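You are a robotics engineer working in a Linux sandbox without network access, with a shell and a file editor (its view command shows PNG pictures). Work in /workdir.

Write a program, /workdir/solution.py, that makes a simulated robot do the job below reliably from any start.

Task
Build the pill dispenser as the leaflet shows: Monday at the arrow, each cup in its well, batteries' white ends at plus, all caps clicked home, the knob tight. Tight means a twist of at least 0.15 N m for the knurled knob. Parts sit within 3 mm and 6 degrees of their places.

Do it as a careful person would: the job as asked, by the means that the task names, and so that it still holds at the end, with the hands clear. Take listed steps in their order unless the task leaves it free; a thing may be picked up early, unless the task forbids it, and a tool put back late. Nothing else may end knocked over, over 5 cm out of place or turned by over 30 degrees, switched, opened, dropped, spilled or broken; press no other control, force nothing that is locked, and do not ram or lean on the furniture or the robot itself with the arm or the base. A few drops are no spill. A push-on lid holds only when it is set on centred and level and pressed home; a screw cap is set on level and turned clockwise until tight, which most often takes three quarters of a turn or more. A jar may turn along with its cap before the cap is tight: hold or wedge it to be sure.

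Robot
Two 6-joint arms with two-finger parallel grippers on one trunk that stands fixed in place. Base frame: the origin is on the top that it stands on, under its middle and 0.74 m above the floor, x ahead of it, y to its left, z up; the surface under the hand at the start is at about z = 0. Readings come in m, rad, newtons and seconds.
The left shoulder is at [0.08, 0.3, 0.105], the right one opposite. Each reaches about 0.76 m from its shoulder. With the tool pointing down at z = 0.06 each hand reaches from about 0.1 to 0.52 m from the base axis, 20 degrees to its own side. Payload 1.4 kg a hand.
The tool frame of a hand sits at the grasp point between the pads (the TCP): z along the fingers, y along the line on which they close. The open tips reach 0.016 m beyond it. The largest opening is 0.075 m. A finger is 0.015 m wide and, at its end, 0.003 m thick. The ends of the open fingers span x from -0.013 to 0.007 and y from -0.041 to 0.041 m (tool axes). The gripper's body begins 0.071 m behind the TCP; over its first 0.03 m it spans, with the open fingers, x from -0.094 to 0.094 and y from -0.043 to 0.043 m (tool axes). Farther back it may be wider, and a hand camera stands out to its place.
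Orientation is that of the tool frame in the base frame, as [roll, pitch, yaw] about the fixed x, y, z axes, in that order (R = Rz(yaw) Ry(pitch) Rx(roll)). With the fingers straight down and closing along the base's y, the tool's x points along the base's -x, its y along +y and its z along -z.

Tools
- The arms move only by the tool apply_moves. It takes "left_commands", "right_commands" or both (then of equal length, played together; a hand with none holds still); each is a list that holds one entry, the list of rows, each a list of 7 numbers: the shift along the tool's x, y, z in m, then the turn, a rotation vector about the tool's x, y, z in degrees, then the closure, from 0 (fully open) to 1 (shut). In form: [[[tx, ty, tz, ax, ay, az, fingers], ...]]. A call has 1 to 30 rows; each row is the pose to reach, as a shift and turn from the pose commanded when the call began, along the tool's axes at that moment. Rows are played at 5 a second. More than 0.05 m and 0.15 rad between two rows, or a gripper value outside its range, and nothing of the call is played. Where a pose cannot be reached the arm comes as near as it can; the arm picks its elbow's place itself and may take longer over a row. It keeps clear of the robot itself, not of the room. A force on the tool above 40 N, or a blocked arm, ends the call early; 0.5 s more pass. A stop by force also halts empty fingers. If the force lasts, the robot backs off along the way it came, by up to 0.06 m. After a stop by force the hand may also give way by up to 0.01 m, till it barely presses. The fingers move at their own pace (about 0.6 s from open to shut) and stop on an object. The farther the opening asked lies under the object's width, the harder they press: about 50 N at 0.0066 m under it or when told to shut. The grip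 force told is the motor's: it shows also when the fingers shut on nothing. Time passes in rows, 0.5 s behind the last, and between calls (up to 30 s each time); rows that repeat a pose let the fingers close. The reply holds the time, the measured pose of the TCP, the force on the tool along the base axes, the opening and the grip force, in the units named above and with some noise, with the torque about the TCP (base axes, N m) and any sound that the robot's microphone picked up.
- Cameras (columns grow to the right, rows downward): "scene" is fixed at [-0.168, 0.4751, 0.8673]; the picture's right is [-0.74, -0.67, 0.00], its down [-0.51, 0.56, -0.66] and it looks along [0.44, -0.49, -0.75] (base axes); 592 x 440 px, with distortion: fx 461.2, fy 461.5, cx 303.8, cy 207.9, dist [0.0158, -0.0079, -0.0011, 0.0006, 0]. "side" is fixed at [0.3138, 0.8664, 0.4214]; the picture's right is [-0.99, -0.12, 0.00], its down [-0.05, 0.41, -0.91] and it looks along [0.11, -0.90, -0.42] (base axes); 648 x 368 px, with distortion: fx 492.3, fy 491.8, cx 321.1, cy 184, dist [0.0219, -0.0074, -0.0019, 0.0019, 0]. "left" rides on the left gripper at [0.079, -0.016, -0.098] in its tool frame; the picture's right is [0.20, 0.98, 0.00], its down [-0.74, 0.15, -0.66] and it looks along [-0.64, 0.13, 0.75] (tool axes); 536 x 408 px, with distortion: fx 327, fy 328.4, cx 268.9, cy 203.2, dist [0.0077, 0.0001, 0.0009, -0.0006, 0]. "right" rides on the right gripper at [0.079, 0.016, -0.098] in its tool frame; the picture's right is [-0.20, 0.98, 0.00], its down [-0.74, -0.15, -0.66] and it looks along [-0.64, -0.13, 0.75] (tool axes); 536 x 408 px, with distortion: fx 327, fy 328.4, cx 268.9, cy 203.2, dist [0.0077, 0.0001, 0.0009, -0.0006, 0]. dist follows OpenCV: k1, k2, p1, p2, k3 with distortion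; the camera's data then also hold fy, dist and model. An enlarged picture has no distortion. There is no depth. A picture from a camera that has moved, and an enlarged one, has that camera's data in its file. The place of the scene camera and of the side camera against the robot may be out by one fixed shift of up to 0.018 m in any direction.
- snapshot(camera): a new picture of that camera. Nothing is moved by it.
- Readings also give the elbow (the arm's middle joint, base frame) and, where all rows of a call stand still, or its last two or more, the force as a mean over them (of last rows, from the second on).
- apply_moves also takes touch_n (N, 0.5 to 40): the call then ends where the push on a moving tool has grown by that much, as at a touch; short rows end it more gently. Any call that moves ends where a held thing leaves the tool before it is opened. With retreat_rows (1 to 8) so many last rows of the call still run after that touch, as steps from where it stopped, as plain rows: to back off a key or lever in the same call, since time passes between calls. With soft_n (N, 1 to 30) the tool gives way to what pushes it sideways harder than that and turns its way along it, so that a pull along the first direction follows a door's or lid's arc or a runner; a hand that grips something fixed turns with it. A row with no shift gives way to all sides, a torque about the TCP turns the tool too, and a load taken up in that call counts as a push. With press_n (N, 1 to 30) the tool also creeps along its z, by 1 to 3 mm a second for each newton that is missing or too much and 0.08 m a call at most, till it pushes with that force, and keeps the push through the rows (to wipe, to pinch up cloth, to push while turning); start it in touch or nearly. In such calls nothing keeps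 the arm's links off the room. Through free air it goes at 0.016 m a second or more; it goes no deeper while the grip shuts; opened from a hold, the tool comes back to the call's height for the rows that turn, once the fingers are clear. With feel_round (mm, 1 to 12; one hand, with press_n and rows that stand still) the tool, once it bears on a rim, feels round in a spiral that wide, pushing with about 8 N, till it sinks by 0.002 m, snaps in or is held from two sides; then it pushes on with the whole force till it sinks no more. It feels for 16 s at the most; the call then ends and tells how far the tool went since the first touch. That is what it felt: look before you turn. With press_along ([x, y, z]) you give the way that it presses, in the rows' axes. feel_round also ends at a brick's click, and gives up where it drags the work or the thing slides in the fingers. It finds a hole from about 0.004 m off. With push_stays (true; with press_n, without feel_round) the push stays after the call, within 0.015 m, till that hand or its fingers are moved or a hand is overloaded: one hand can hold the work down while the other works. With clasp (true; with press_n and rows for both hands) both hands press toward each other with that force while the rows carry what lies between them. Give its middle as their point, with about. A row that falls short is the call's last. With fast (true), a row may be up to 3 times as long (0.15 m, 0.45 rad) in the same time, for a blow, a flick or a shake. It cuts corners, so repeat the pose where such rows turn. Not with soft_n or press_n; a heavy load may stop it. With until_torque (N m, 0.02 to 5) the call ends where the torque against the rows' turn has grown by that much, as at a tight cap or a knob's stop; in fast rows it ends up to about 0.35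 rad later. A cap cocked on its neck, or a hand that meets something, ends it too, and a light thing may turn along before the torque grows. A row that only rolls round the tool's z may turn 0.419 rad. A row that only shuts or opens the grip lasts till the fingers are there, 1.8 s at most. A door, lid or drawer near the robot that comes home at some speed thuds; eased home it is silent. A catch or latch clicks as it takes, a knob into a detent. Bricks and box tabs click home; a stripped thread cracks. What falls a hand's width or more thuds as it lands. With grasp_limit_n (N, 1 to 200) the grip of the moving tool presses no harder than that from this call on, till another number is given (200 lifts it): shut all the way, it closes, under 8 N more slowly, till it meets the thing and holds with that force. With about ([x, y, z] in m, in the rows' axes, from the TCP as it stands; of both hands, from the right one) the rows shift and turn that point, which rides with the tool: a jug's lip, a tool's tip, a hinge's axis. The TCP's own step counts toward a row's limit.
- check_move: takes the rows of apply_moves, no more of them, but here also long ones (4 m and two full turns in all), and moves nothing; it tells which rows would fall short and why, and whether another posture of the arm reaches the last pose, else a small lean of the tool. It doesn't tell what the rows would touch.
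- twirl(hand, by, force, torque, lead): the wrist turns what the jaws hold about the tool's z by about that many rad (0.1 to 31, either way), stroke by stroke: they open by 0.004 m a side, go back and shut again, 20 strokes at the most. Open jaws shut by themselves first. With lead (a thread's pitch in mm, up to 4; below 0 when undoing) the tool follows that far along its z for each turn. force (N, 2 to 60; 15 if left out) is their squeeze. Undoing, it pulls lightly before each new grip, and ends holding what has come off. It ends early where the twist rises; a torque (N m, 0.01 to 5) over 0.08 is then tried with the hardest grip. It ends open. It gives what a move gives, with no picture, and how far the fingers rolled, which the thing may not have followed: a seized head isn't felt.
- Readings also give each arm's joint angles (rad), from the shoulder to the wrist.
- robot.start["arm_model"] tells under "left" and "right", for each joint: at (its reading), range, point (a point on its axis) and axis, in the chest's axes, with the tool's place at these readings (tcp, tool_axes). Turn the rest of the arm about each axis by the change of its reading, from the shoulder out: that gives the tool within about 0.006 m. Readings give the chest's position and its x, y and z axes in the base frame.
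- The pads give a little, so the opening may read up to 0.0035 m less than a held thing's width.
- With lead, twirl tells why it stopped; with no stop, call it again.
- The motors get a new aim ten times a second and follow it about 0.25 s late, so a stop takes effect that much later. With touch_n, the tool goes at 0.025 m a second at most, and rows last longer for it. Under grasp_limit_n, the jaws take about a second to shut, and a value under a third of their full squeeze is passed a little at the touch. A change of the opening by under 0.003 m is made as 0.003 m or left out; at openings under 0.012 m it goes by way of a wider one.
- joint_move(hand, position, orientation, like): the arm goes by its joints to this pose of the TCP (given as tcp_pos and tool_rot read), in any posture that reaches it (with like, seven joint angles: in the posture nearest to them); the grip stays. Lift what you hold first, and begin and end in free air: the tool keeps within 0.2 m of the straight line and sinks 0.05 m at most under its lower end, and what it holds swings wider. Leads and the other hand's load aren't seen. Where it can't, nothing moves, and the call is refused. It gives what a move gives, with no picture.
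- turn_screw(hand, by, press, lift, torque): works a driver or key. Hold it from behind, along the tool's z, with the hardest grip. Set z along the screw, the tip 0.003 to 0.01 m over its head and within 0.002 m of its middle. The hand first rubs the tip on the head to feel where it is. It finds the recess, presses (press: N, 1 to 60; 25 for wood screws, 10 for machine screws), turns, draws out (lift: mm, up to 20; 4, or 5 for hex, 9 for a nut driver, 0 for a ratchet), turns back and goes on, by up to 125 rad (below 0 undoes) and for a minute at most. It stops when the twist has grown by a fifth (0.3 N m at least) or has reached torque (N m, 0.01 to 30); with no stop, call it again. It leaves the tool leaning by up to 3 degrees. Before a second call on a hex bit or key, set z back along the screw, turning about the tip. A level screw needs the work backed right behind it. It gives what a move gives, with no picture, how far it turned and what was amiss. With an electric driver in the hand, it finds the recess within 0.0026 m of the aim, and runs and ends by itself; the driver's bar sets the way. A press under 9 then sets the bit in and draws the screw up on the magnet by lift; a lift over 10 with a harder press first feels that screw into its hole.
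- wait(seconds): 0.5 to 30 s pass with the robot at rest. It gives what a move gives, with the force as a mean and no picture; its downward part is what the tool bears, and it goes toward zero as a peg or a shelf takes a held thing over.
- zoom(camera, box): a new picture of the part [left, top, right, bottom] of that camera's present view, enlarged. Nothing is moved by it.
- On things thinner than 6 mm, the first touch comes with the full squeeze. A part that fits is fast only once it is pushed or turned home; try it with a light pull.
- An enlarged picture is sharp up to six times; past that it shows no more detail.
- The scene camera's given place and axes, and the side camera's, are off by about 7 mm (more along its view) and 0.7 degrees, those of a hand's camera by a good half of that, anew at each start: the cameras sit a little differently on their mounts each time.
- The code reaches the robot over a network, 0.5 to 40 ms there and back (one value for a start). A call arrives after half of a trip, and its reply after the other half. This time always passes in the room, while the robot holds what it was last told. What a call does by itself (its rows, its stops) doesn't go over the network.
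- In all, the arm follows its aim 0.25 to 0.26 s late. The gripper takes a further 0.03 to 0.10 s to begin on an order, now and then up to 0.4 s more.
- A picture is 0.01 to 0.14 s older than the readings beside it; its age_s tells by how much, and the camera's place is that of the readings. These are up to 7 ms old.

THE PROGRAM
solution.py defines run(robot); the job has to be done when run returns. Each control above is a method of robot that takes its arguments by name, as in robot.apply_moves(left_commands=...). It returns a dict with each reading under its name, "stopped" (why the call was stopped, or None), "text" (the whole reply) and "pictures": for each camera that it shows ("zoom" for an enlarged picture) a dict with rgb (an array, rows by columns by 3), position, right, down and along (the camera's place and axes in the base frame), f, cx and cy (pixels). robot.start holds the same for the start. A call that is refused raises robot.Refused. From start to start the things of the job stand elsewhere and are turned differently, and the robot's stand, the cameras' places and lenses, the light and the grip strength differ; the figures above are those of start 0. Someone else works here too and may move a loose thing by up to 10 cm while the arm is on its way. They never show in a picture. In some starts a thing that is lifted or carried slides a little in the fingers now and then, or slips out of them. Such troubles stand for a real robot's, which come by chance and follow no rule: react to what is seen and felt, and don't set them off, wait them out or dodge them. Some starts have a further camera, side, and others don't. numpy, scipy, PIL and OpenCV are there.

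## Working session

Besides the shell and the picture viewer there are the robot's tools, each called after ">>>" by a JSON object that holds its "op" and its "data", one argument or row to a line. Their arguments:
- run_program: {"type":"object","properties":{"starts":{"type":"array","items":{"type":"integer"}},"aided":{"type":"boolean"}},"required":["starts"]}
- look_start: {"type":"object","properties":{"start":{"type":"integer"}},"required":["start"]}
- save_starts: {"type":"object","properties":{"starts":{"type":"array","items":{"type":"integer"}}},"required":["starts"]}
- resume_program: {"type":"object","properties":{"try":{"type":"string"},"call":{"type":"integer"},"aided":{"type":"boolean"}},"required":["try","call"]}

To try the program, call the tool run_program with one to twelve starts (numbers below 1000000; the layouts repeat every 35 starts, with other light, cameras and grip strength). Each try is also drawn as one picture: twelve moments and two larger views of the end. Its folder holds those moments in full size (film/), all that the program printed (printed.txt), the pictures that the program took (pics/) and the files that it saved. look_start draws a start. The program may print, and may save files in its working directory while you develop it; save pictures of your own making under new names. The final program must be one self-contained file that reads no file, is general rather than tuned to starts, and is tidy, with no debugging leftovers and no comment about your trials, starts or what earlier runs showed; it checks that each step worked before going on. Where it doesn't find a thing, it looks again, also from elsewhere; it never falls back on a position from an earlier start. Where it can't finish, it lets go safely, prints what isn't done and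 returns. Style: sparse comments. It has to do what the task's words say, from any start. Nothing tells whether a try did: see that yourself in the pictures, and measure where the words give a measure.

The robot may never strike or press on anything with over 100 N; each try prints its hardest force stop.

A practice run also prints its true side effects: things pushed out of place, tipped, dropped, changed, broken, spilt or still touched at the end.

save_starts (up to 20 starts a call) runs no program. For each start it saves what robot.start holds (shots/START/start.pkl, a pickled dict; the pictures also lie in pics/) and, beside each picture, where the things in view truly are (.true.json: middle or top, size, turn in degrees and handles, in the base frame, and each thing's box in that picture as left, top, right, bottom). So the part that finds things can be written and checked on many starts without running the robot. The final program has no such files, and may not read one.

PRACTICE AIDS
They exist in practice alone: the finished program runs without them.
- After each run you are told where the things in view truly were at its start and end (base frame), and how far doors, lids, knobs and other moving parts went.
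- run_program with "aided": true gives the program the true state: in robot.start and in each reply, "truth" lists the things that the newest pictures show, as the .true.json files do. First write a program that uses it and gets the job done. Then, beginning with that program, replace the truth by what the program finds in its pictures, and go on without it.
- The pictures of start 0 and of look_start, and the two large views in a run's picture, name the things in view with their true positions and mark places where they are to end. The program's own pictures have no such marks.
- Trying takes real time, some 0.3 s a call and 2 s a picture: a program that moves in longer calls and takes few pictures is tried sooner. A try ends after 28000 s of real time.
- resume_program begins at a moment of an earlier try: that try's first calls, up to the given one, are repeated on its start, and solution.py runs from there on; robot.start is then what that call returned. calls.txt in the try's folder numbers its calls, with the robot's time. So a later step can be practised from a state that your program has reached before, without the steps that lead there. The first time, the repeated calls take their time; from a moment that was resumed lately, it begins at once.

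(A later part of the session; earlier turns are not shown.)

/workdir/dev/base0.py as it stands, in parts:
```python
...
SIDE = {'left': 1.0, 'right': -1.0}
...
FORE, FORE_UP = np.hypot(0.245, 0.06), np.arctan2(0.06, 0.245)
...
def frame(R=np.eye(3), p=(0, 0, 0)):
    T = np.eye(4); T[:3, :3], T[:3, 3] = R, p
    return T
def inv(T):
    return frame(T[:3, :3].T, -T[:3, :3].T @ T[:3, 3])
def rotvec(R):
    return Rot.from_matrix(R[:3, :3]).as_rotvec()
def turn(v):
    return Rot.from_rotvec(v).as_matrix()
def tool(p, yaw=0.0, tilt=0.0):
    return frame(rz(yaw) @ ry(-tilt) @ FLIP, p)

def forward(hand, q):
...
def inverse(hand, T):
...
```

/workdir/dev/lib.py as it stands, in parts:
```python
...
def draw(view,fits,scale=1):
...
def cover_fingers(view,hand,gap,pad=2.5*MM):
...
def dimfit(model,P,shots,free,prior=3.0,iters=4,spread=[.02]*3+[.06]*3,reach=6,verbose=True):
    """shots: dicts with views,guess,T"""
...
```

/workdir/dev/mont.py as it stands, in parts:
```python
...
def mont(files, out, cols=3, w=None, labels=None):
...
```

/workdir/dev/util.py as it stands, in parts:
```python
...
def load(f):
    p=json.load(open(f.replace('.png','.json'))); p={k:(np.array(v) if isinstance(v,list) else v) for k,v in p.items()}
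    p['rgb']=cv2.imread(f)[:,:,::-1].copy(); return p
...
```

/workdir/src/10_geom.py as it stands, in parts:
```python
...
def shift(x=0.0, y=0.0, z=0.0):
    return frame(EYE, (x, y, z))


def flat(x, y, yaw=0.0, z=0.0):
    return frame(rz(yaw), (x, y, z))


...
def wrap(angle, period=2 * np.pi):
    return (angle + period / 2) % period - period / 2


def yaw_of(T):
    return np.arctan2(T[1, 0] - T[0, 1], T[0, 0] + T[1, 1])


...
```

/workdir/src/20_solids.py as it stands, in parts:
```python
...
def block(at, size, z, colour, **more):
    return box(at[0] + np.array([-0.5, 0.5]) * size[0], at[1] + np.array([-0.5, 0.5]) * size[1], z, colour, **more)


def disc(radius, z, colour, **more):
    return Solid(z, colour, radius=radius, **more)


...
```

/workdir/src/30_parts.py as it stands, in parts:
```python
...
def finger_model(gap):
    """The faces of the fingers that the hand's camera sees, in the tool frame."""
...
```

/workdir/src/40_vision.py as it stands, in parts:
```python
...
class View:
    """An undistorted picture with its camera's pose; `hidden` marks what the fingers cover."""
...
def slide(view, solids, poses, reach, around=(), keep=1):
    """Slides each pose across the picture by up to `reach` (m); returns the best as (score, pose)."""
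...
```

```bash
cd /workdir; cat > dev/t1.py <<'E'
import pickle,numpy as np
from scipy.optimize import least_squares
exec(open('/workdir/dev/base0.py').read())
D=pickle.load(open('/workdir/dev/armerr.pkl','rb'))
def betw(A,B): return np.r_[B[:3,3]-A[:3,3],rotvec(B[:3,:3]@A[:3,:3].T)]
def heights(h,q):
    th, ph = q[1] + q[2] - np.pi / 2, q[1] + q[2] + q[3] - np.pi
    z1=0.264*np.cos(q[1]); z2=z1-FORE*np.sin(th-FORE_UP); z3=z2-0.074*np.cos(ph)
    T=forward(h,q); zh=(T@[-0.03,0,-0.11,1])[2]-0.105
    return 0.8*z1/2+0.9*z1+0.5*(z1+z2)/2+0.4*z2+0.4*z3+0.9*zh
def grav(h,q): return np.array([(heights(h,q+1e-6*np.eye(6)[i])-heights(h,q))/1e-6 for i in range(6)])*9.81
W=np.r_[[1000]*3,[57.3*2.5]*3]
PR=dict(off=np.full(6,0.06),comp=np.full(4,0.02),camt=np.full(3,0.001),camr=np.full(3,0.005),toolt=np.full(3,0.03),toolr=np.full(3,0.1),baset=np.full(3,0.03),baser=np.full(3,0.03),gain=np.full(6,.03),ws=np.full(3,0.03),wr=np.full(3,.1))
for run,rows in D.items():
    h=rows[0]['h']
    Q=np.array([inverse(h,r['T']) for r in rows]); G=np.array([grav(h,q) for q in Q])
    print(run,h,'q read vs ik',np.abs(Q-[r['q'] for r in rows]).max())
    def test(names):
        def un(x):
            P={k:np.zeros(len(v)) for k,v in PR.items()}; i=0
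            for n in names: P[n]=x[i:i+len(PR[n])]; i+=len(PR[n])
            return P
        pr=np.concatenate([PR[n] for n in names])
        def res(x):
            P=un(x); out=[]
            for r,q,g in zip(rows,Q,G):
                T=forward(h,q+P['off']+np.r_[0,P['comp']*g[1:5],0]+P['gain']*(q-Q.mean(0)))@frame(turn(P['camr']+P['toolr']),P['camt']+P['toolt'])
                o=frame(p=[0.06,0.3*SIDE[h],0]); T=o@frame(turn(P['baser']),P['baset'])@inv(o)@T
                T[:3,:3]=turn(P['wr'])@T[:3,:3]
                out.append(betw(T,r['true'])*W/0.5)
            return np.r_[np.ravel(out),x/pr]
        s=least_squares(res,np.zeros(len(pr)),x_scale=pr); r=s.fun[:len(rows)*6].reshape(-1,6)*0.5/W*np.r_[[1000]*3,[57.3]*3]
        print('  res',np.sqrt((r**2).mean(0)).round(2),' '.join('%s=%s'%(n,(un(s.x)[n]*(1000 if n[-1]=='t' else 57.3)).round(1)) for n in names))
    for n in ('off comp camt camr','off comp toolt camr','off comp toolt toolr','off comp camt camr baset','off comp camt camr baset baser','off comp toolt toolr baset baser'): test(n.split())
E
python3 dev/t1.py
```

```text
24 right q read vs ik 0.0030750092777600546
  res [0.34 0.49 0.29 0.08 0.13 0.13] off=[-0.  -0.8  0.9 -0.5  0.1  1.4] comp=[-0.1  0.1 -0.6 -1.3] camt=[ 0.1  0.4 -1.3] camr=[-0.3 -0.2 -0. ]
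  res [0.33 0.5  0.29 0.08 0.13 0.13] off=[-0.  -0.8  1.  -0.6  0.1  1.4] comp=[-0.1  0.1 -0.6 -1.2] toolt=[ 0.1  0.4 -1.7] camr=[-0.3 -0.2  0. ]
  res [0.34 0.5  0.29 0.08 0.13 0.13] off=[-0.  -0.8  1.  -0.6  0.1  0.4] comp=[-0.1  0.1 -0.6 -1.2] toolt=[ 0.1  1.2 -1.7] toolr=[-0.3 -0.2  1. ]
  res [0.32 0.47 0.26 0.08 0.12 0.13] off=[ 0.1 -0.5  0.1 -0.5  0.1  1.5] comp=[-0.  -0.  -0.6 -1.1] camt=[ 0.   0.3 -0.4] camr=[-0.2 -0.2 -0. ] baset=[-1.  -1.1  0.9]
  res [0.31 0.47 0.23 0.07 0.12 0.13] off=[ 0.  -0.4 -0.  -0.5  0.1  1.5] comp=[-0.1 -0.  -0.6 -1.3] camt=[ 0.1  0.4 -0.2] camr=[-0.3 -0.2 -0. ] baset=[-0.6 -1.3  0.9] baser=[-0.1 -0.2  0. ]
  res [0.31 0.47 0.23 0.07 0.12 0.13] off=[ 0.  -0.4 -0.  -0.5  0.1  0.4] comp=[-0.1 -0.  -0.6 -1.2] toolt=[ 0.1  1.2 -0.3] toolr=[-0.3 -0.2  1.1] baset=[-0.6 -1.3  0.9] baser=[-0.1 -0.2  0. ]
2 left q read vs ik 0.0026543805378818064
  res [1.06 1.49 0.58 0.33 0.22 0.15] off=[ 2.2 -2.2  4.8 -3.   2.   0.9] comp=[-0.1  0.7 -1.5 -0.6] camt=[ 0.5 -1.6 -2.2] camr=[-0.5  0.2  0.1]
  res [1.07 1.48 0.59 0.33 0.22 0.15] off=[ 2.2 -2.1  5.1 -3.2  2.   0.8] comp=[-0.1  0.7 -1.4 -0.3] toolt=[ 0.4 -1.8 -3. ] camr=[-0.5  0.2 -0. ]
  res [1.06 1.48 0.59 0.33 0.22 0.15] off=[ 2.2 -2.1  5.1 -3.2  2.   0.2] comp=[-0.1  0.7 -1.4 -0.4] toolt=[ 0.4 -2.2 -3. ] toolr=[-0.5  0.2 -0.5]
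  res [0.4  0.49 0.25 0.12 0.08 0.13] off=[ 0.3 -0.6  0.4 -3.   2.1 -1. ] comp=[-0.   0.1 -0.6 -1.1] camt=[ 0.  -0.4 -0.3] camr=[-0.1  0.2  0. ] baset=[-12.1  -5.    1.1]
  res [0.4  0.49 0.26 0.12 0.08 0.13] off=[ 0.3 -0.7  0.3 -3.   2.1 -1. ] comp=[-0.   0.1 -0.6 -1. ] camt=[ 0.  -0.5 -0.4] camr=[-0.   0.2  0. ] baset=[-12.3  -4.5   1. ] baser=[ 0.2  0.1 -0.1]
  res [0.4  0.49 0.26 0.12 0.08 0.13] off=[ 0.3 -0.7  0.4 -3.   2.1 -0.3] comp=[-0.   0.1 -0.5 -0.9] toolt=[-0.   0.1 -0.7] toolr=[-0.   0.2  0.7] baset=[-12.2  -4.5   0.8] baser=[ 0.2  0.1 -0.1]
5 right q read vs ik 0.003368373384743162
  res [0.63 0.82 0.42 0.11 0.18 0.12] off=[ 0.   0.5 -2.6  0.7  0.1 -2.2] comp=[ 0.  -0.4 -0.4  0.4] camt=[-0.5 -0.1  1.8] camr=[-0.   0.4 -0. ]
  res [0.62 0.82 0.43 0.12 0.18 0.12] off=[ 0.   0.5 -2.8  0.9  0.1 -2.2] comp=[ 0.  -0.4 -0.4  0.1] toolt=[-0.4 -0.1  2.3] camr=[-0.   0.4 -0. ]
  res [0.62 0.82 0.43 0.12 0.18 0.12] off=[ 0.   0.5 -2.8  0.9  0.1 -0.6] comp=[ 0.  -0.4 -0.4  0.1] toolt=[-0.4 -1.4  2.3] toolr=[-0.   0.4 -1.6]
  res [0.32 0.47 0.28 0.11 0.12 0.12] off=[-0.1 -0.6  0.3  0.6  0.1 -2.4] comp=[-0.  -0.  -0.6 -0.7] camt=[ 0.   0.2 -1. ] camr=[-0.   0.4 -0. ] baset=[ 4.   2.7 -0.8]
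  res [0.3  0.47 0.22 0.09 0.11 0.12] off=[-0.2 -0.3  0.3  0.6 -0.  -2.4] comp=[-0.  -0.1 -0.6 -1.3] camt=[ 0.1  0.2 -0.5] camr=[-0.1  0.4 -0. ] baset=[ 5.1  2.6 -0.6] baser=[ 0.  -0.5 -0. ]
  res [0.3  0.47 0.22 0.09 0.11 0.12] off=[-0.2 -0.3  0.3  0.5 -0.  -0.7] comp=[-0.1 -0.1 -0.6 -1.2] toolt=[ 0.1 -1.1 -0.8] toolr=[-0.1  0.5 -1.8] baset=[ 5.2  2.7 -0.7] baser=[ 0.  -0.5 -0. ]
12 left q read vs ik 0.00272656463490073
  res [3.24 2.54 1.11 0.55 0.54 0.24] off=[ 1.  -4.1 10.7 -5.3 -3.8  1. ] comp=[-0.2  1.6 -2.1 -1. ] camt=[ 1.6 -1.5 -5.2] camr=[-0.7  0.1  0.1]
  res [3.22 2.52 1.13 0.55 0.56 0.24] off=[ 1.  -4.  11.4 -5.6 -3.8  0.9] comp=[-0.2  1.7 -2.  -0.4] toolt=[ 1.3 -1.7 -7. ] camr=[-0.7  0.1 -0. ]
  res [3.22 2.52 1.14 0.55 0.56 0.24] off=[ 1.  -4.  11.4 -5.7 -3.8  0.3] comp=[-0.2  1.7 -2.  -0.4] toolt=[ 1.3 -2.2 -7. ] toolr=[-0.7  0.1 -0.7]
  res [2.66 0.52 0.56 0.2  0.44 0.22] off=[-1.4  0.5  0.1 -6.4 -3.8 -1.3] comp=[ 0.  -0.1 -0.3 -1.2] camt=[-0.4 -0.7  0.5] camr=[-0.3  0.2  0.1] baset=[-23.    0.6   9.6]
  res [2.66 0.52 0.53 0.2  0.44 0.22] off=[-1.1  0.5  0.  -6.3 -4.  -1.2] comp=[ 0.  -0.1 -0.3 -1.1] camt=[-0.3 -0.8  0.4] camr=[-0.3  0.2  0.1] baset=[-22.8   1.2   9.5] baser=[ 0.1 -0.1  0.3]
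  res [2.66 0.52 0.53 0.2  0.44 0.22] off=[-1.1  0.5 -0.  -6.4 -4.  -0.3] comp=[ 0.  -0.1 -0.3 -1.2] toolt=[-0.3 -0.1  0.7] toolr=[-0.3  0.2  1. ] baset=[-22.7   1.3   9.7] baser=[ 0.1 -0.1  0.3]
```

```bash
cd /workdir; python3 - <<'E'
s=open('dev/t1.py').read()
s=s.replace("    for n in ('off comp camt camr',","    for n in ('off comp camt camr baset',): test(n.split())\n    if 0:\n      for n in ('off comp camt camr',")
s=s.replace("        print('  res'","        if run in(12,): print(np.c_[r,Q,[x['score'] for x in rows]].round(2))\n        P=un(s.x); q0=inverse(h,tool([0.396,0.3*SIDE[h],0.12])); print('home',betw(forward(h,q0),forward(h,q0+P['off']))[:3]*1000, betw(forward(h,q0),forward(h,q0+P['off']*[0,0,0,1,1,1]))[:3]*1000)\n        print('  res'")
s=s.replace("x_scale=pr)","x_scale=pr,loss='soft_l1')")
open('dev/t2.py','w').write(s)
E
python3 dev/t2.py
```

```text
24 right q read vs ik 0.0030750092777600546
home [1.5237 0.9041 1.5693] [ 2.1719  0.7757 -0.387 ]
  res [0.32 0.47 0.26 0.07 0.12 0.13] off=[ 0.  -0.4  0.1 -0.5  0.1  1.5] comp=[-0.  -0.  -0.6 -1.1] camt=[ 0.   0.3 -0.3] camr=[-0.3 -0.2 -0. ] baset=[-1.1 -0.9  1. ]
2 left q read vs ik 0.0026543805378818064
home [11.4133  4.6996  1.0077] [12.2166  6.8479 -1.7793]
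  res [0.4  0.5  0.25 0.12 0.07 0.13] off=[ 0.4 -0.6  0.2 -2.9  2.1 -1. ] comp=[-0.   0.  -0.6 -1.1] camt=[ 0.  -0.4 -0.2] camr=[-0.1  0.2  0. ] baset=[-12.1  -4.9   0.7]
5 right q read vs ik 0.003368373384743162
home [-3.663  -3.2361  2.2935] [-2.1995 -2.1415  0.4238]
  res [0.32 0.48 0.27 0.11 0.12 0.12] off=[-0.2 -0.6  0.3  0.5  0.1 -2.4] comp=[-0.  -0.1 -0.6 -0.7] camt=[-0.   0.2 -0.9] camr=[-0.1  0.4 -0. ] baset=[ 3.9  2.8 -0.6]
12 left q read vs ik 0.00272656463490073
[[-0.15 -0.8  -0.21  0.2   0.02  0.01  0.84  0.02  1.71  1.18  1.66  1.1   0.82]
 [-0.13 -0.17  0.01 -0.01  0.04 -0.12  0.63  0.02  1.59  1.45  1.48  0.05  0.84]
 [ 0.46  0.17  0.61  0.31 -0.1   0.07  0.18 -0.1   1.86  1.15  1.33 -1.09  0.57]
 [ 0.36  0.03 -0.1   0.03 -0.03  0.12  0.45 -0.    1.62  1.34  1.6  -0.59  0.89]
 [ 0.96  0.55  0.22  0.03  0.03  0.09  0.6   0.05  1.79  1.07  1.52 -0.29  0.89]
 [-0.22 -1.19  0.16  0.08  0.02 -0.12  0.52  0.    1.65  1.44  1.6  -0.45  0.87]
 [ 0.34  0.73 -0.09  0.01  0.05  0.03  0.84  0.18  1.67  1.37  1.59 -0.58  0.86]
 [-0.35 -0.57  0.11 -0.1  -0.02 -0.12  0.43 -0.43  2.    1.37  1.49 -0.62  0.84]
 [ 0.3   0.09  0.02 -0.06  0.03  0.08  0.75 -0.12  1.83  1.11  1.72  0.55  0.81]
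 [ 0.08 -0.19 -0.11 -0.13 -0.15 -0.15  0.61  0.23  1.74  1.19  1.59 -0.15  0.78]
 [ 0.12  0.21 -0.11 -0.11 -0.05  0.05  0.58 -0.37  2.1   1.15  1.36 -0.56  0.81]
 [ 0.44 -0.21  0.31  0.09 -0.21  0.01  0.26 -0.12  1.89  1.08  1.37 -0.89  0.86]
 [-0.17  0.11  0.02 -0.3   0.05 -0.28  0.72  0.05  1.86  1.17  1.39  0.04  0.81]
 [ 0.85  0.28  0.24  0.06  0.02  0.06  0.74  0.3   1.63  1.34  1.62  0.34  0.72]
 [ 0.63  0.23 -0.17  0.03 -0.1   0.18  0.75  0.21  1.61  1.47  1.63  1.33  0.81]
 [ 0.56  0.68  0.28 -0.06 -0.09  0.17  0.77  0.31  1.46  1.37  1.79  1.71  0.86]
 [-0.59 -0.41 -0.26  0.17 -0.26 -0.08  0.68  0.1   1.77  1.35  1.68  1.51  0.79]
 [-0.12 -0.15 -0.15  0.21  0.02  0.26  0.85  0.06  1.78  1.34  1.77  0.6   0.78]
 [-0.6   0.09 -0.58  0.22 -0.11  0.12  1.07  0.24  1.48  1.33  2.02  1.52  0.81]
 [-0.49 -0.77  0.1   0.15 -0.01 -0.11  0.7   0.05  1.74  1.34  1.51  0.45  0.8 ]
 [-1.01  0.25 -0.34  0.03  0.1   0.09  0.87 -0.41  2.14  1.12  1.88  0.52  0.82]
 [-0.51  0.04 -0.02 -0.03  0.05 -0.13  0.85 -0.02  1.95  1.1   1.76  0.32  0.77]
 [ 0.02 -0.48 -0.03  0.03 -0.17 -0.18  0.52  0.12  1.81  1.29  1.56  0.81  0.78]
 [-0.37  0.75 -0.11 -0.06 -0.02  0.06  0.88 -0.37  2.29  0.88  1.94  0.98  0.73]
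 [-0.52  0.1   0.24 -0.04  0.11 -0.22  0.75  0.1   1.74  1.31  1.42  0.05  0.82]
 [ 0.32  0.42 -0.42  0.01 -0.11  0.13  0.78  0.22  1.64  1.42  1.65  0.87  0.72]
 [-0.53 -0.38 -0.02  0.05  0.08 -0.17  0.72 -0.23  1.96  1.25  1.54 -0.22  0.81]
 [-0.08  0.06 -0.07  0.06  0.04  0.14  0.79 -0.1   1.97  1.1   1.85  0.58  0.78]
 [16.55  1.01  2.91 -0.85  2.61  1.06  0.67 -0.01  1.73  1.22  1.77  0.83  0.39]
 [-0.1  -0.58 -0.12  0.14 -0.09  0.    0.67  0.11  1.74  1.37  1.66  0.53  0.79]
 [ 0.14  0.14 -0.17  0.05  0.13  0.14  0.77  0.14  1.6   1.36  1.7   0.27  0.83]
 [-0.71 -0.45 -0.28 -0.2   0.08 -0.18  0.68 -0.47  2.3   0.87  1.74  0.15  0.78]
 [-0.13 -0.55  0.22  0.12 -0.03 -0.12  0.51 -0.01  1.64  1.37  1.56 -0.52  0.87]
 [-0.14  0.34  0.24 -0.01 -0.15  0.16  0.58  0.01  1.68  1.41  1.36 -0.61  0.86]
 [ 0.43  0.37  0.04  0.02  0.2  -0.12  0.57 -0.17  1.92  1.29  1.4  -0.29  0.85]
 [ 0.3  -0.26 -0.01 -0.12 -0.02 -0.28  0.57 -0.21  2.19  0.83  1.35 -0.07  0.79]]
home [22.8949 -0.6819 -4.7326] [24.1311 -9.805  -2.9013]
  res [2.79 0.48 0.54 0.19 0.45 0.23] off=[-1.5  0.1  0.3 -5.7 -3.8 -1.4] comp=[-0.   0.  -0.5 -1.3] camt=[ 0.1  0.2 -0.5] camr=[-0.2  0.1 -0. ] baset=[-22.7  -1.7   6. ]
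```

```bash
cd /workdir; cat dev/mont.py; cat > dev/t.py <<'E'
exec(open('dev/lib.py').read())
D=pickle.load(open('runs/007_start19/log.pkl','rb'))
names=[l['thing']['name'] for l in D['log']]
import collections; print(collections.Counter(names))
for n in dict.fromkeys(names): print([l['thing'] for l in D['log'] if l['thing']['name']==n][0])
ims=[p['rgb'][:,:,::-1] for l in D['log'] if 'wheel' in l['thing']['name'] for p in l['pics']]
cv2.imwrite('v/a.png',np.vstack([np.hstack(ims[i:i+3]) for i in (0,3,6)]))
E
python3 dev/t.py
```

```text
import sys, cv2, numpy as np
def mont(files, out, cols=3, w=None, labels=None):
    ims=[cv2.imread(f) if isinstance(f,str) else f for f in files]
    if w: ims=[cv2.resize(i,(w,int(i.shape[0]*w/i.shape[1])),interpolation=cv2.INTER_AREA if w<i.shape[1] else cv2.INTER_CUBIC) for i in ims]
    H=max(i.shape[0] for i in ims); W=max(i.shape[1] for i in ims)
    rows=(len(ims)+cols-1)//cols
    M=np.zeros((rows*H,cols*W,3),np.uint8)
    for k,i in enumerate(ims):
        r,c=divmod(k,cols); M[r*H:r*H+i.shape[0],c*W:c*W+i.shape[1]]=i
        t=labels[k] if labels else (files[k][-28:] if isinstance(files[k],str) else str(k))
        cv2.putText(M,t,(c*W+4,r*H+14),0,0.45,(0,0,0),3); cv2.putText(M,t,(c*W+4,r*H+14),0,0.45,(0,255,255),1)
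    cv2.imwrite(out,M)
if __name__=='__main__':
    mont(sys.argv[4:],sys.argv[1],int(sys.argv[2]),int(sys.argv[3]) or None)
Counter({'dispenser battery': 10, 'cup wheel': 8, 'dispenser cover': 8, 'thursday dose cup': 5, 'saturday dose cup': 5, 'battery hatch': 5, 'alarm lens': 5, 'window lid': 5, 'knurled knob': 5})
{'name': 'thursday dose cup', 'centre': [0.38, -0.071, 0.016], 'size': [0.03, 0.03, 0.032], 'yaw': -130.0, 'tilt': 0, 'foot_top_z': [0.0, 0.032]}
{'name': 'saturday dose cup', 'centre': [0.181, -0.195, 0.016], 'size': [0.03, 0.03, 0.032], 'yaw': -146.0, 'tilt': 0, 'foot_top_z': [0.0, 0.032]}
{'name': 'cup wheel', 'centre': [0.395, 0.371, 0.015], 'size': [0.16, 0.16, 0.03], 'yaw': -61.0, 'tilt': 0, 'foot_top_z': [0.0, 0.03]}
{'name': 'dispenser cover', 'centre': [0.551, -0.246, 0.029], 'size': [0.174, 0.187, 0.058], 'yaw': 144.0, 'tilt': 0, 'foot_top_z': [0.0, 0.058]}
{'name': 'dispenser battery', 'centre': [0.24, -0.021, 0.007], 'size': [0.05, 0.014, 0.014], 'yaw': -124.0, 'tilt': 0, 'foot_top_z': [0.0, 0.014]}
{'name': 'battery hatch', 'centre': [0.184, 0.475, 0.011], 'size': [0.064, 0.057, 0.021], 'yaw': -78.0, 'tilt': 0, 'foot_top_z': [0.0, 0.021]}
{'name': 'alarm lens', 'centre': [0.248, 0.302, 0.012], 'size': [0.029, 0.029, 0.024], 'yaw': 108.0, 'tilt': 0, 'foot_top_z': [0.0, 0.025]}
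{'name': 'window lid', 'centre': [0.328, 0.594, 0.012], 'size': [0.042, 0.042, 0.023], 'yaw': 32.0, 'tilt': 0, 'foot_top_z': [0.0, 0.023]}
{'name': 'knurled knob', 'centre': [0.398, 0.556, 0.01], 'size': [0.034, 0.034, 0.02], 'yaw': 15.0, 'tilt': 0, 'foot_top_z': [0.0, 0.02]}
```

View /workdir/v/a.png

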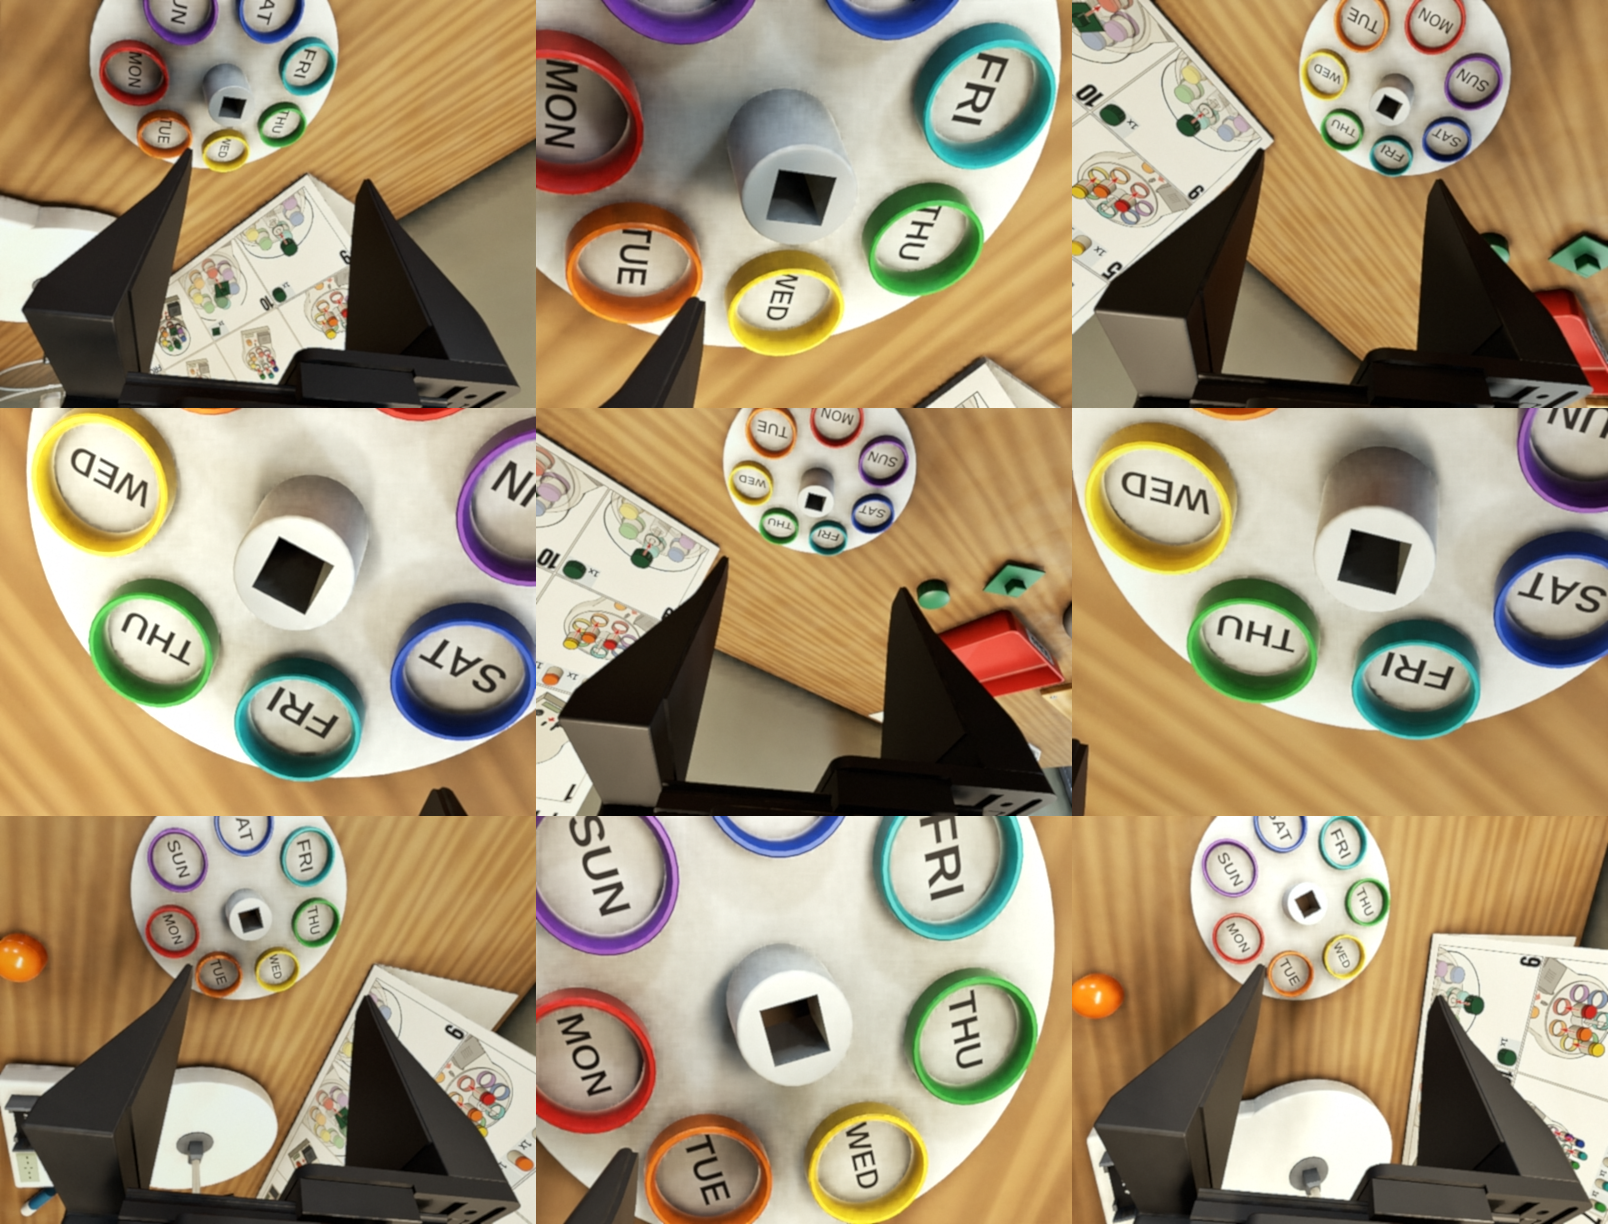

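```bash
cd /workdir; cat >> dev/lib.py <<'E'
def mount_of(pic,T,gap):
    v=View(pic); v.T=inv(T)@v.T; S=finger_model(gap)
    f=Fit([v],S,np.eye(4),[.003]*3+[.005]*3,reach=24); f=Fit([v],S,np.eye(4),[.003]*3+[.005]*3,reach=8,start=f.T)
    return f.T
def shots_of(word,runs=(19,17)):
    out=[]
    for run in runs:
        D=pickle.load(open(f'/workdir/runs/007_start{run}/log.pkl','rb'))
        for l in D['log']:
            if word in l['thing']['name']:
                vs=[View(p) for p in l['pics']]
                for v in vs: cover_fingers(v,l['T'],0.075,6*MM)
                t=l['thing']; out.append(dict(views=vs,thing=t,run=run,h=l['h'],hand=l['T']))
    return out
E
cat > dev/t.py <<'E'
exec(open('dev/lib.py').read())
DAY=[(205,35,35),(240,125,20),(240,210,40),(45,160,55),(25,160,170),(25,70,180),(115,50,170)]
def model(P):
    S=[disc(P['R'],(0,P['t']),WHITE,edges='s'),disc(P['rh'],(P['t'],P['h']),WHITE,edges='sc',fillet=P['fh']),block((0,0),(P['sq'],P['sq']),(P['h'],P['h']+0.05),DARK,edges='s')]
    for k,c in enumerate(DAY):
        a=k*2*np.pi/7; at=P['c']*np.array([np.cos(a),np.sin(a)])
        S+= [disc(P['ro'],(P['t'],P['hr']),c,bore=P['ri'],at=at,edges='sf')]
    return S
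P=dict(R=80,t=3,rh=15,h=30,fh=0.5,sq=15,c=56,ro=19,ri=15.8,hr=12)
shots=shots_of('wheel'); S=model(P)
for sh in shots:
    c=sh['thing']['centre']; v=sh['views'][0]
    r=slide(v,S,[flat(c[0],c[1],a) for a in np.arange(0,360,8)*DEG],0.05)[0]
    f=Fit([v],S,r[1],[.02]*3+[.08]*3,reach=10); sh['guess']=sh['T']=f.T
    print(sh['run'],round(r[0],2),round(f.score,2),wrap(yaw_of(f.T)-sh['thing']['yaw']*DEG)/DEG,f.T[:3,3]-c)
P=dimfit(model,P,shots,['t','rh','h','sq','c','ro','ri','hr'],iters=6)
ims=[draw(v,[sh['fit']]) for sh in shots[::3] for v in sh['views']]
mont(ims[:6],'v/a.png',3)
E
python3 dev/t.py
```

```text
19 0.5 0.63 -91.26297379825894 [ 0.0005 -0.0034 -0.024 ]
19 0.7 0.65 -92.45041524424694 [-0.0086 -0.0047 -0.0216]
19 0.58 0.62 -92.39646372074112 [-0.0135 -0.0007 -0.0248]
19 0.49 0.66 -91.97710008714454 [-0.0037 -0.0047 -0.0237]
19 0.48 0.66 -92.184973565306 [-0.0025  0.0037 -0.0239]
19 0.75 0.63 -91.60271674451276 [-0.0048 -0.0026 -0.0235]
19 0.52 0.61 -92.45900302578308 [-0.0085  0.0064 -0.0311]
19 0.56 0.61 -91.48693977558878 [-0.     -0.0027 -0.0221]
17 0.61 0.61 -89.57703492165508 [-0.0039 -0.0142 -0.0145]
17 0.52 0.68 -89.2647095303459 [-0.0028 -0.0106 -0.0101]
17 0.7 0.62 -89.215985322227 [-0.005  -0.0133 -0.0114]
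17 0.56 0.61 -89.26392146193018 [-0.0073 -0.0124 -0.0168]
17 0.45 0.73 -89.33771255290416 [-0.0066 -0.0094 -0.0151]
17 0.69 0.61 -89.71799091245963 [-0.0032 -0.0117 -0.0125]
17 0.56 0.67 -89.31124051523483 [-0.0018 -0.0116 -0.0085]
17 0.43 0.69 -89.68063439771666 [-0.0084 -0.0084 -0.0184]
0 score 0.560 min 0.50 maxstep 0.82
1 score 0.703 min 0.63 maxstep 0.24
2 score 0.720 min 0.66 maxstep 0.10
3 score 0.720 min 0.66 maxstep 0.04
4 score 0.720 min 0.66 maxstep 0.08
5 score 0.724 min 0.66 maxstep 0.01
t=3.51(1.6), rh=15.29, h=28.98(1.6), sq=14.79, c=56.20, ro=18.69, ri=16.68, hr=12.35(1.6)
```

View /workdir/v/a.png

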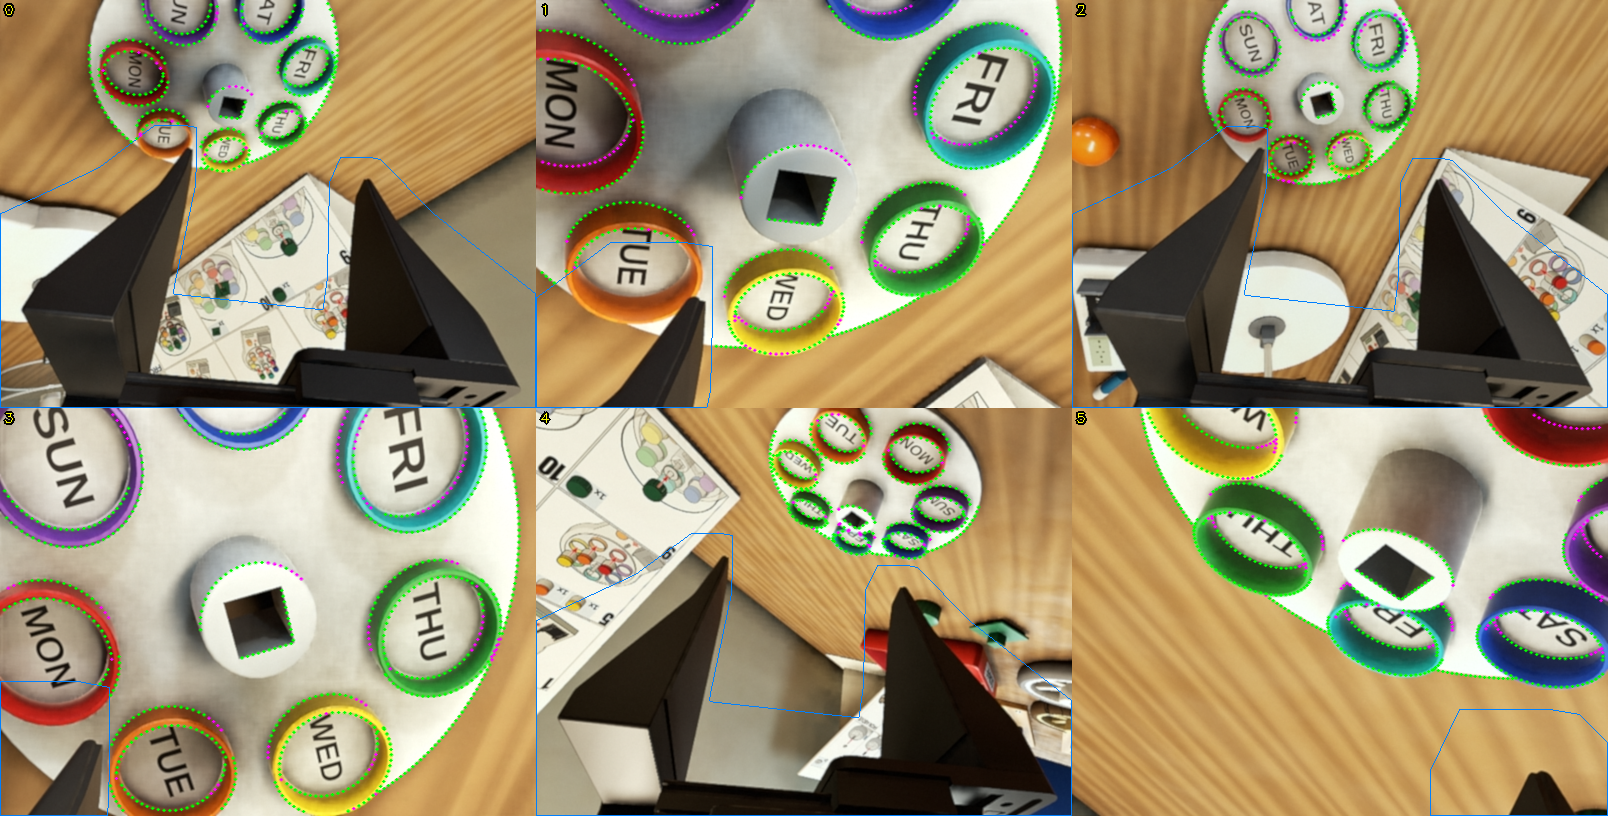

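```bash
cd /workdir; cat > dev/t.py <<'E'
exec(open('dev/lib.py').read())
shots=shots_of('cover')
ims=[v.rgb[:,:,::-1] for sh in shots[::2] for v in sh['views']]
mont(ims[:12],'v/a.png',3)
E
python3 dev/t.py
```

```text
(no output)
```

View /workdir/v/a.png

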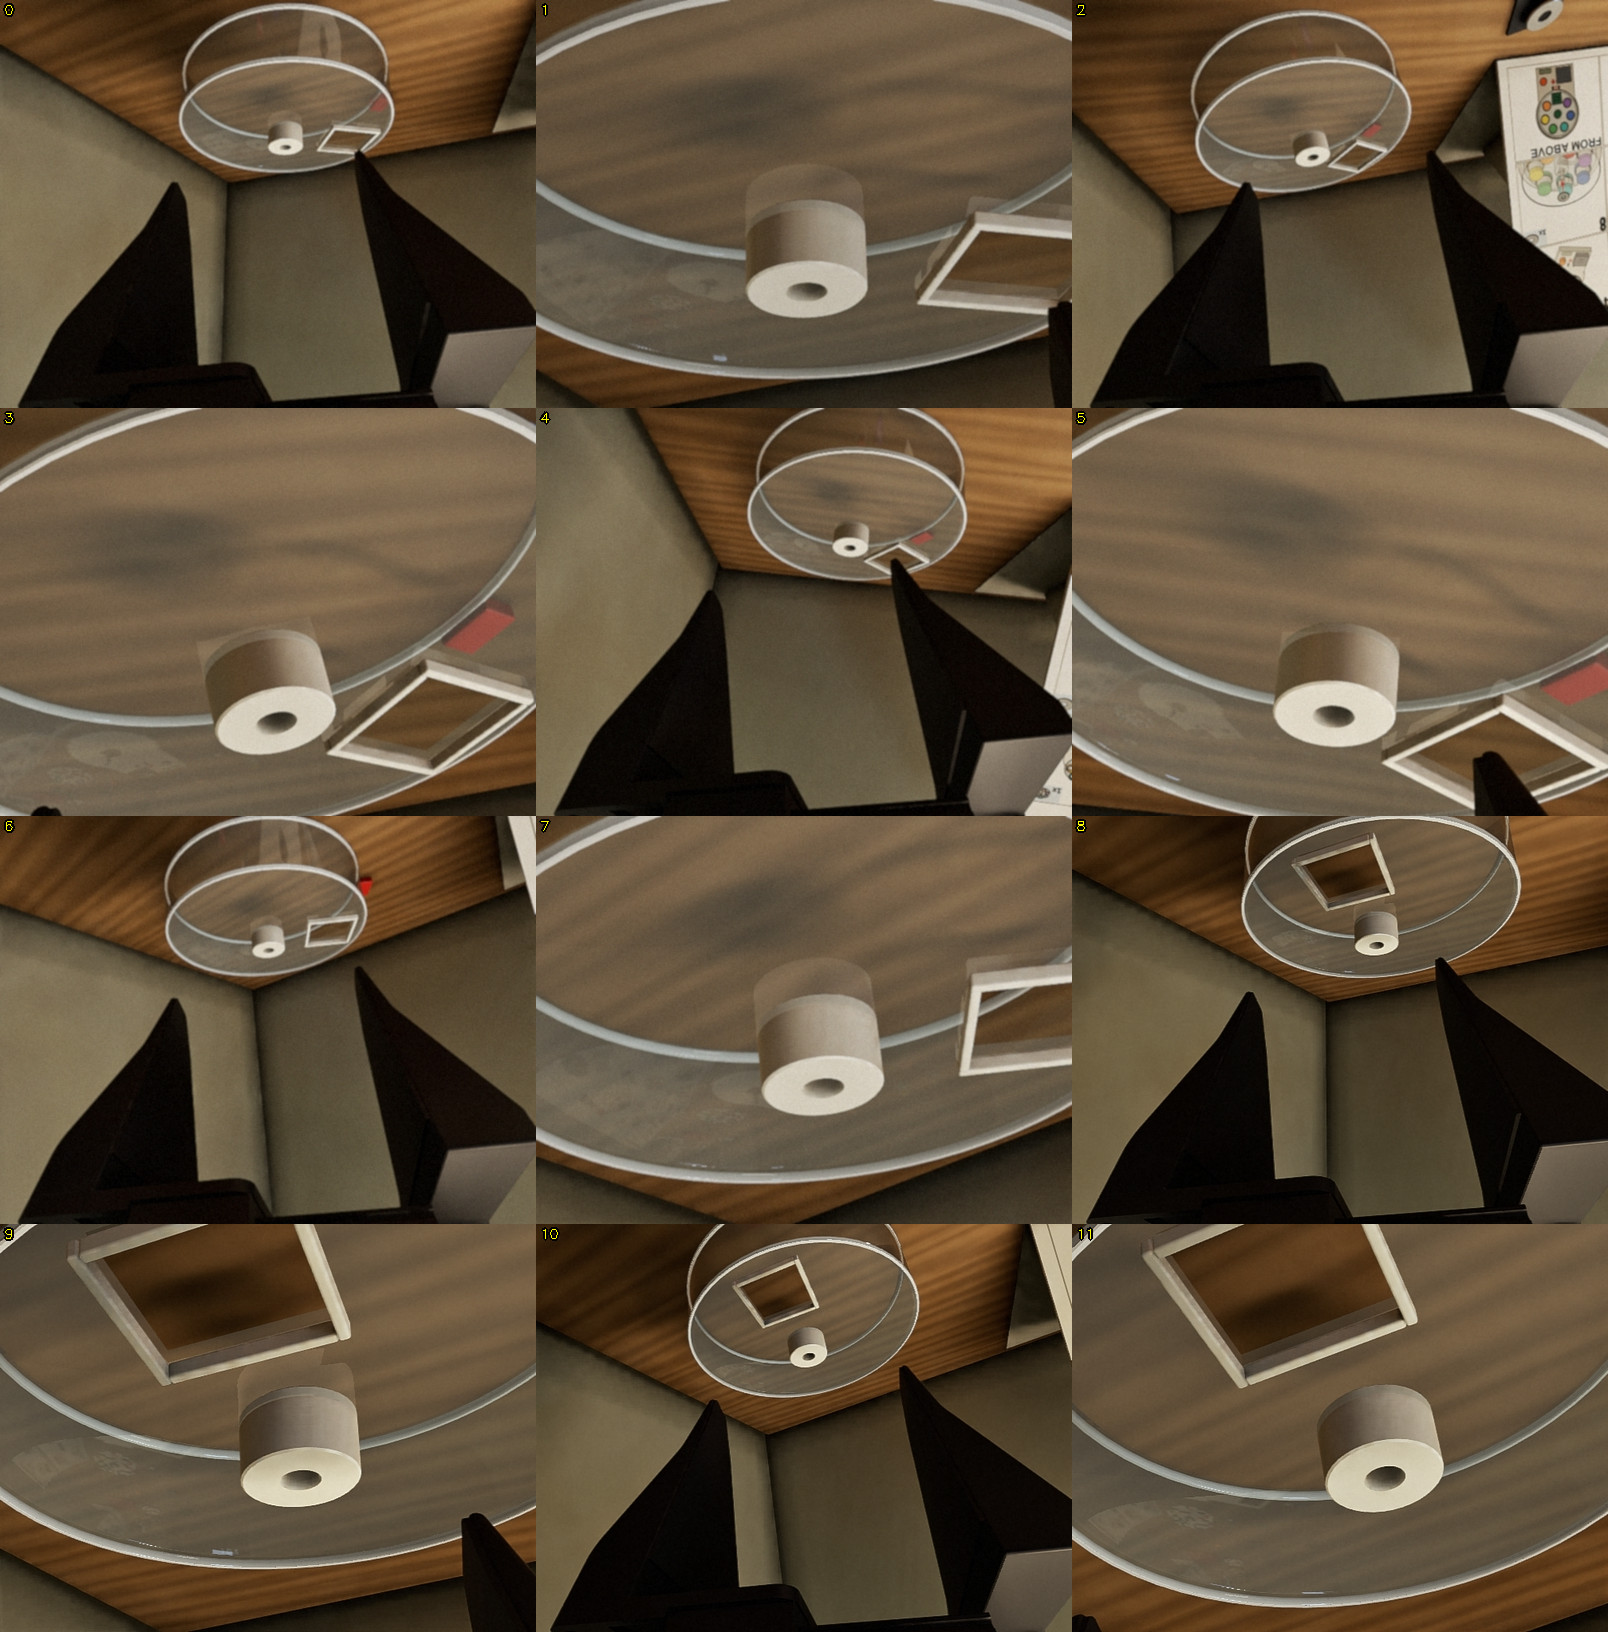

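```bash
cd /workdir; cat > dev/t.py <<'E'
exec(open('dev/lib.py').read())
RIM=(205,205,200)
def model(P):
    S=[disc(P['R'],(P['t0'],P['t1']),RIM,bore=P['Ri'],edges='sf',fillet=0.6),disc(P['R'],(0,P['b1']),RIM,bore=P['Ri'],edges='sf',fillet=0.6),
       disc(P['rh'],(P['h0'],58),WHITE,edges='sfc',fillet=0.4),disc(P['bore'],(58,58.05),(120,110,100),edges='sf'),
       box((-P['x1'],-P['x0']),(-P['ty'],P['ty']),(0,P['tz']),RED,edges='sf')]
    o,i,c,z=P['wo'],P['wi'],-P['wc'],(P['w0'],P['w1'])
    S+=[box((c-o,c+o),y,z,WHITE,edges='sf') for y in ((-o,-i),(i,o))]+[box(x,(-i,i),z,WHITE,edges='sf') for x in ((c-o,c-i),(c+i,c+o))]
    return S
P=dict(R=87,Ri=84.5,t0=42,t1=44.5,b1=2.5,rh=13,h0=42,bore=4.6,x1=100,x0=86,ty=8,tz=6,wo=20,wi=17.5,wc=56,w0=44,w1=47)
shots=shots_of('cover'); S=model(P)
for sh in shots:
    t=sh['thing']; v=sh['views'][0]; G=flat(t['centre'][0],t['centre'][1],(t['yaw']+90)*DEG)@shift(.0065)
    r=slide(v,S,[G@flat(0,0,a) for a in (-4*DEG,0,4*DEG)],0.05)[0]
    f=Fit([v],S,r[1],[.02]*3+[.08]*3,reach=10); sh['guess']=sh['T']=f.T
    print(sh['run'],round(r[0],2),round(f.score,2),wrap(yaw_of(f.T)-yaw_of(G))/DEG,f.T[:3,3]-G[:3,3])
P=dimfit(model,P,shots,[k for k in P if k!='R'],iters=8,reach=10)
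P=dimfit(model,P,shots,[k for k in P if k!='R'],iters=4)
ims=[draw(v,[sh['fit']]) for sh in shots[::3] for v in sh['views']]
mont(ims[:9],'v/a.png',3)
E
python3 dev/t.py
```

```text
19 0.33 0.43 -2.7073098379618163 [0.0055 0.0054 0.01  ]
19 0.32 0.45 -3.832239744401026 [0.0063 0.005  0.0125]
19 0.34 0.45 -0.48540121510338446 [0.0095 0.0013 0.0148]
19 0.33 0.45 -0.30246875954189695 [0.0092 0.0046 0.0151]
19 0.31 0.45 -1.3074335316986412 [0.009  0.0059 0.0141]
19 0.35 0.42 -1.4401480290991613 [0.0046 0.0081 0.01  ]
19 0.38 0.44 -0.3813858463444124 [0.0029 0.0109 0.0068]
19 0.34 0.45 -0.18286822452116241 [0.009  0.0012 0.0152]
17 0.35 0.45 2.3244789994221913 [-0.0019  0.0056 -0.0012]
17 0.46 0.5 2.867122421110904 [-0.0024  0.0042  0.0003]
17 0.38 0.46 2.777791576847532 [-0.0012  0.0069  0.0001]
17 0.42 0.48 3.336382739542768 [-0.0027  0.0057  0.0004]
17 0.36 0.46 3.415700995752066 [-0.0034  0.0037 -0.0013]
17 0.34 0.45 3.0553350961956625 [-0.0022  0.007  -0.001 ]
17 0.36 0.46 2.2000929492797727 [-0.0035  0.0036 -0.0005]
17 0.41 0.44 1.6383564394198502 [-0.0013  0.0037  0.001 ]
17 0.32 0.08 4.057492987858766 [0.0063 0.012  0.0004]
17 0.28 0.15 -0.13128466328822166 [-0.0011 -0.0018 -0.0163]
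17 0.13 0.01 4.00307419792734 [-0.0517  0.0259  0.0011]
17 0.3 0.07 3.4597723690522555 [-0.0037  0.0189 -0.0012]
17 0.26 0.06 -0.07204334293441077 [-0.006  -0.0122 -0.0161]
0 score 0.288 min 0.03 maxstep 1.29
1 score 0.351 min 0.03 maxstep 0.73
2 score 0.383 min 0.04 maxstep 0.23
3 score 0.386 min 0.04 maxstep 0.12
4 score 0.387 min 0.04 maxstep 0.07
5 score 0.387 min 0.04 maxstep 0.04
6 score 0.387 min 0.04 maxstep 0.07
7 score 0.387 min 0.04 maxstep 0.02
Ri=85.29, t0=41.32, t1=44.82, b1=3.70, rh=14.67, h0=41.94, bore=4.68, x1=99.26(0.5), x0=86.45(0.6), ty=9.51(0.4), tz=6.16(0.4), wo=20.79, wi=18.51, wc=55.77, w0=41.33, w1=48.27
0 score 0.388 min 0.04 maxstep 0.06
1 score 0.387 min 0.04 maxstep 0.01
2 score 0.387 min 0.04 maxstep 0.06
3 score 0.388 min 0.04 maxstep 0.03
Ri=85.29, t0=41.32, t1=44.82, b1=3.70, rh=14.67, h0=41.93, bore=4.69, x1=99.25(0.5), x0=86.48(0.6), ty=9.52(0.4), tz=6.16(0.4), wo=20.79, wi=18.51, wc=55.77, w0=41.32, w1=48.27
```

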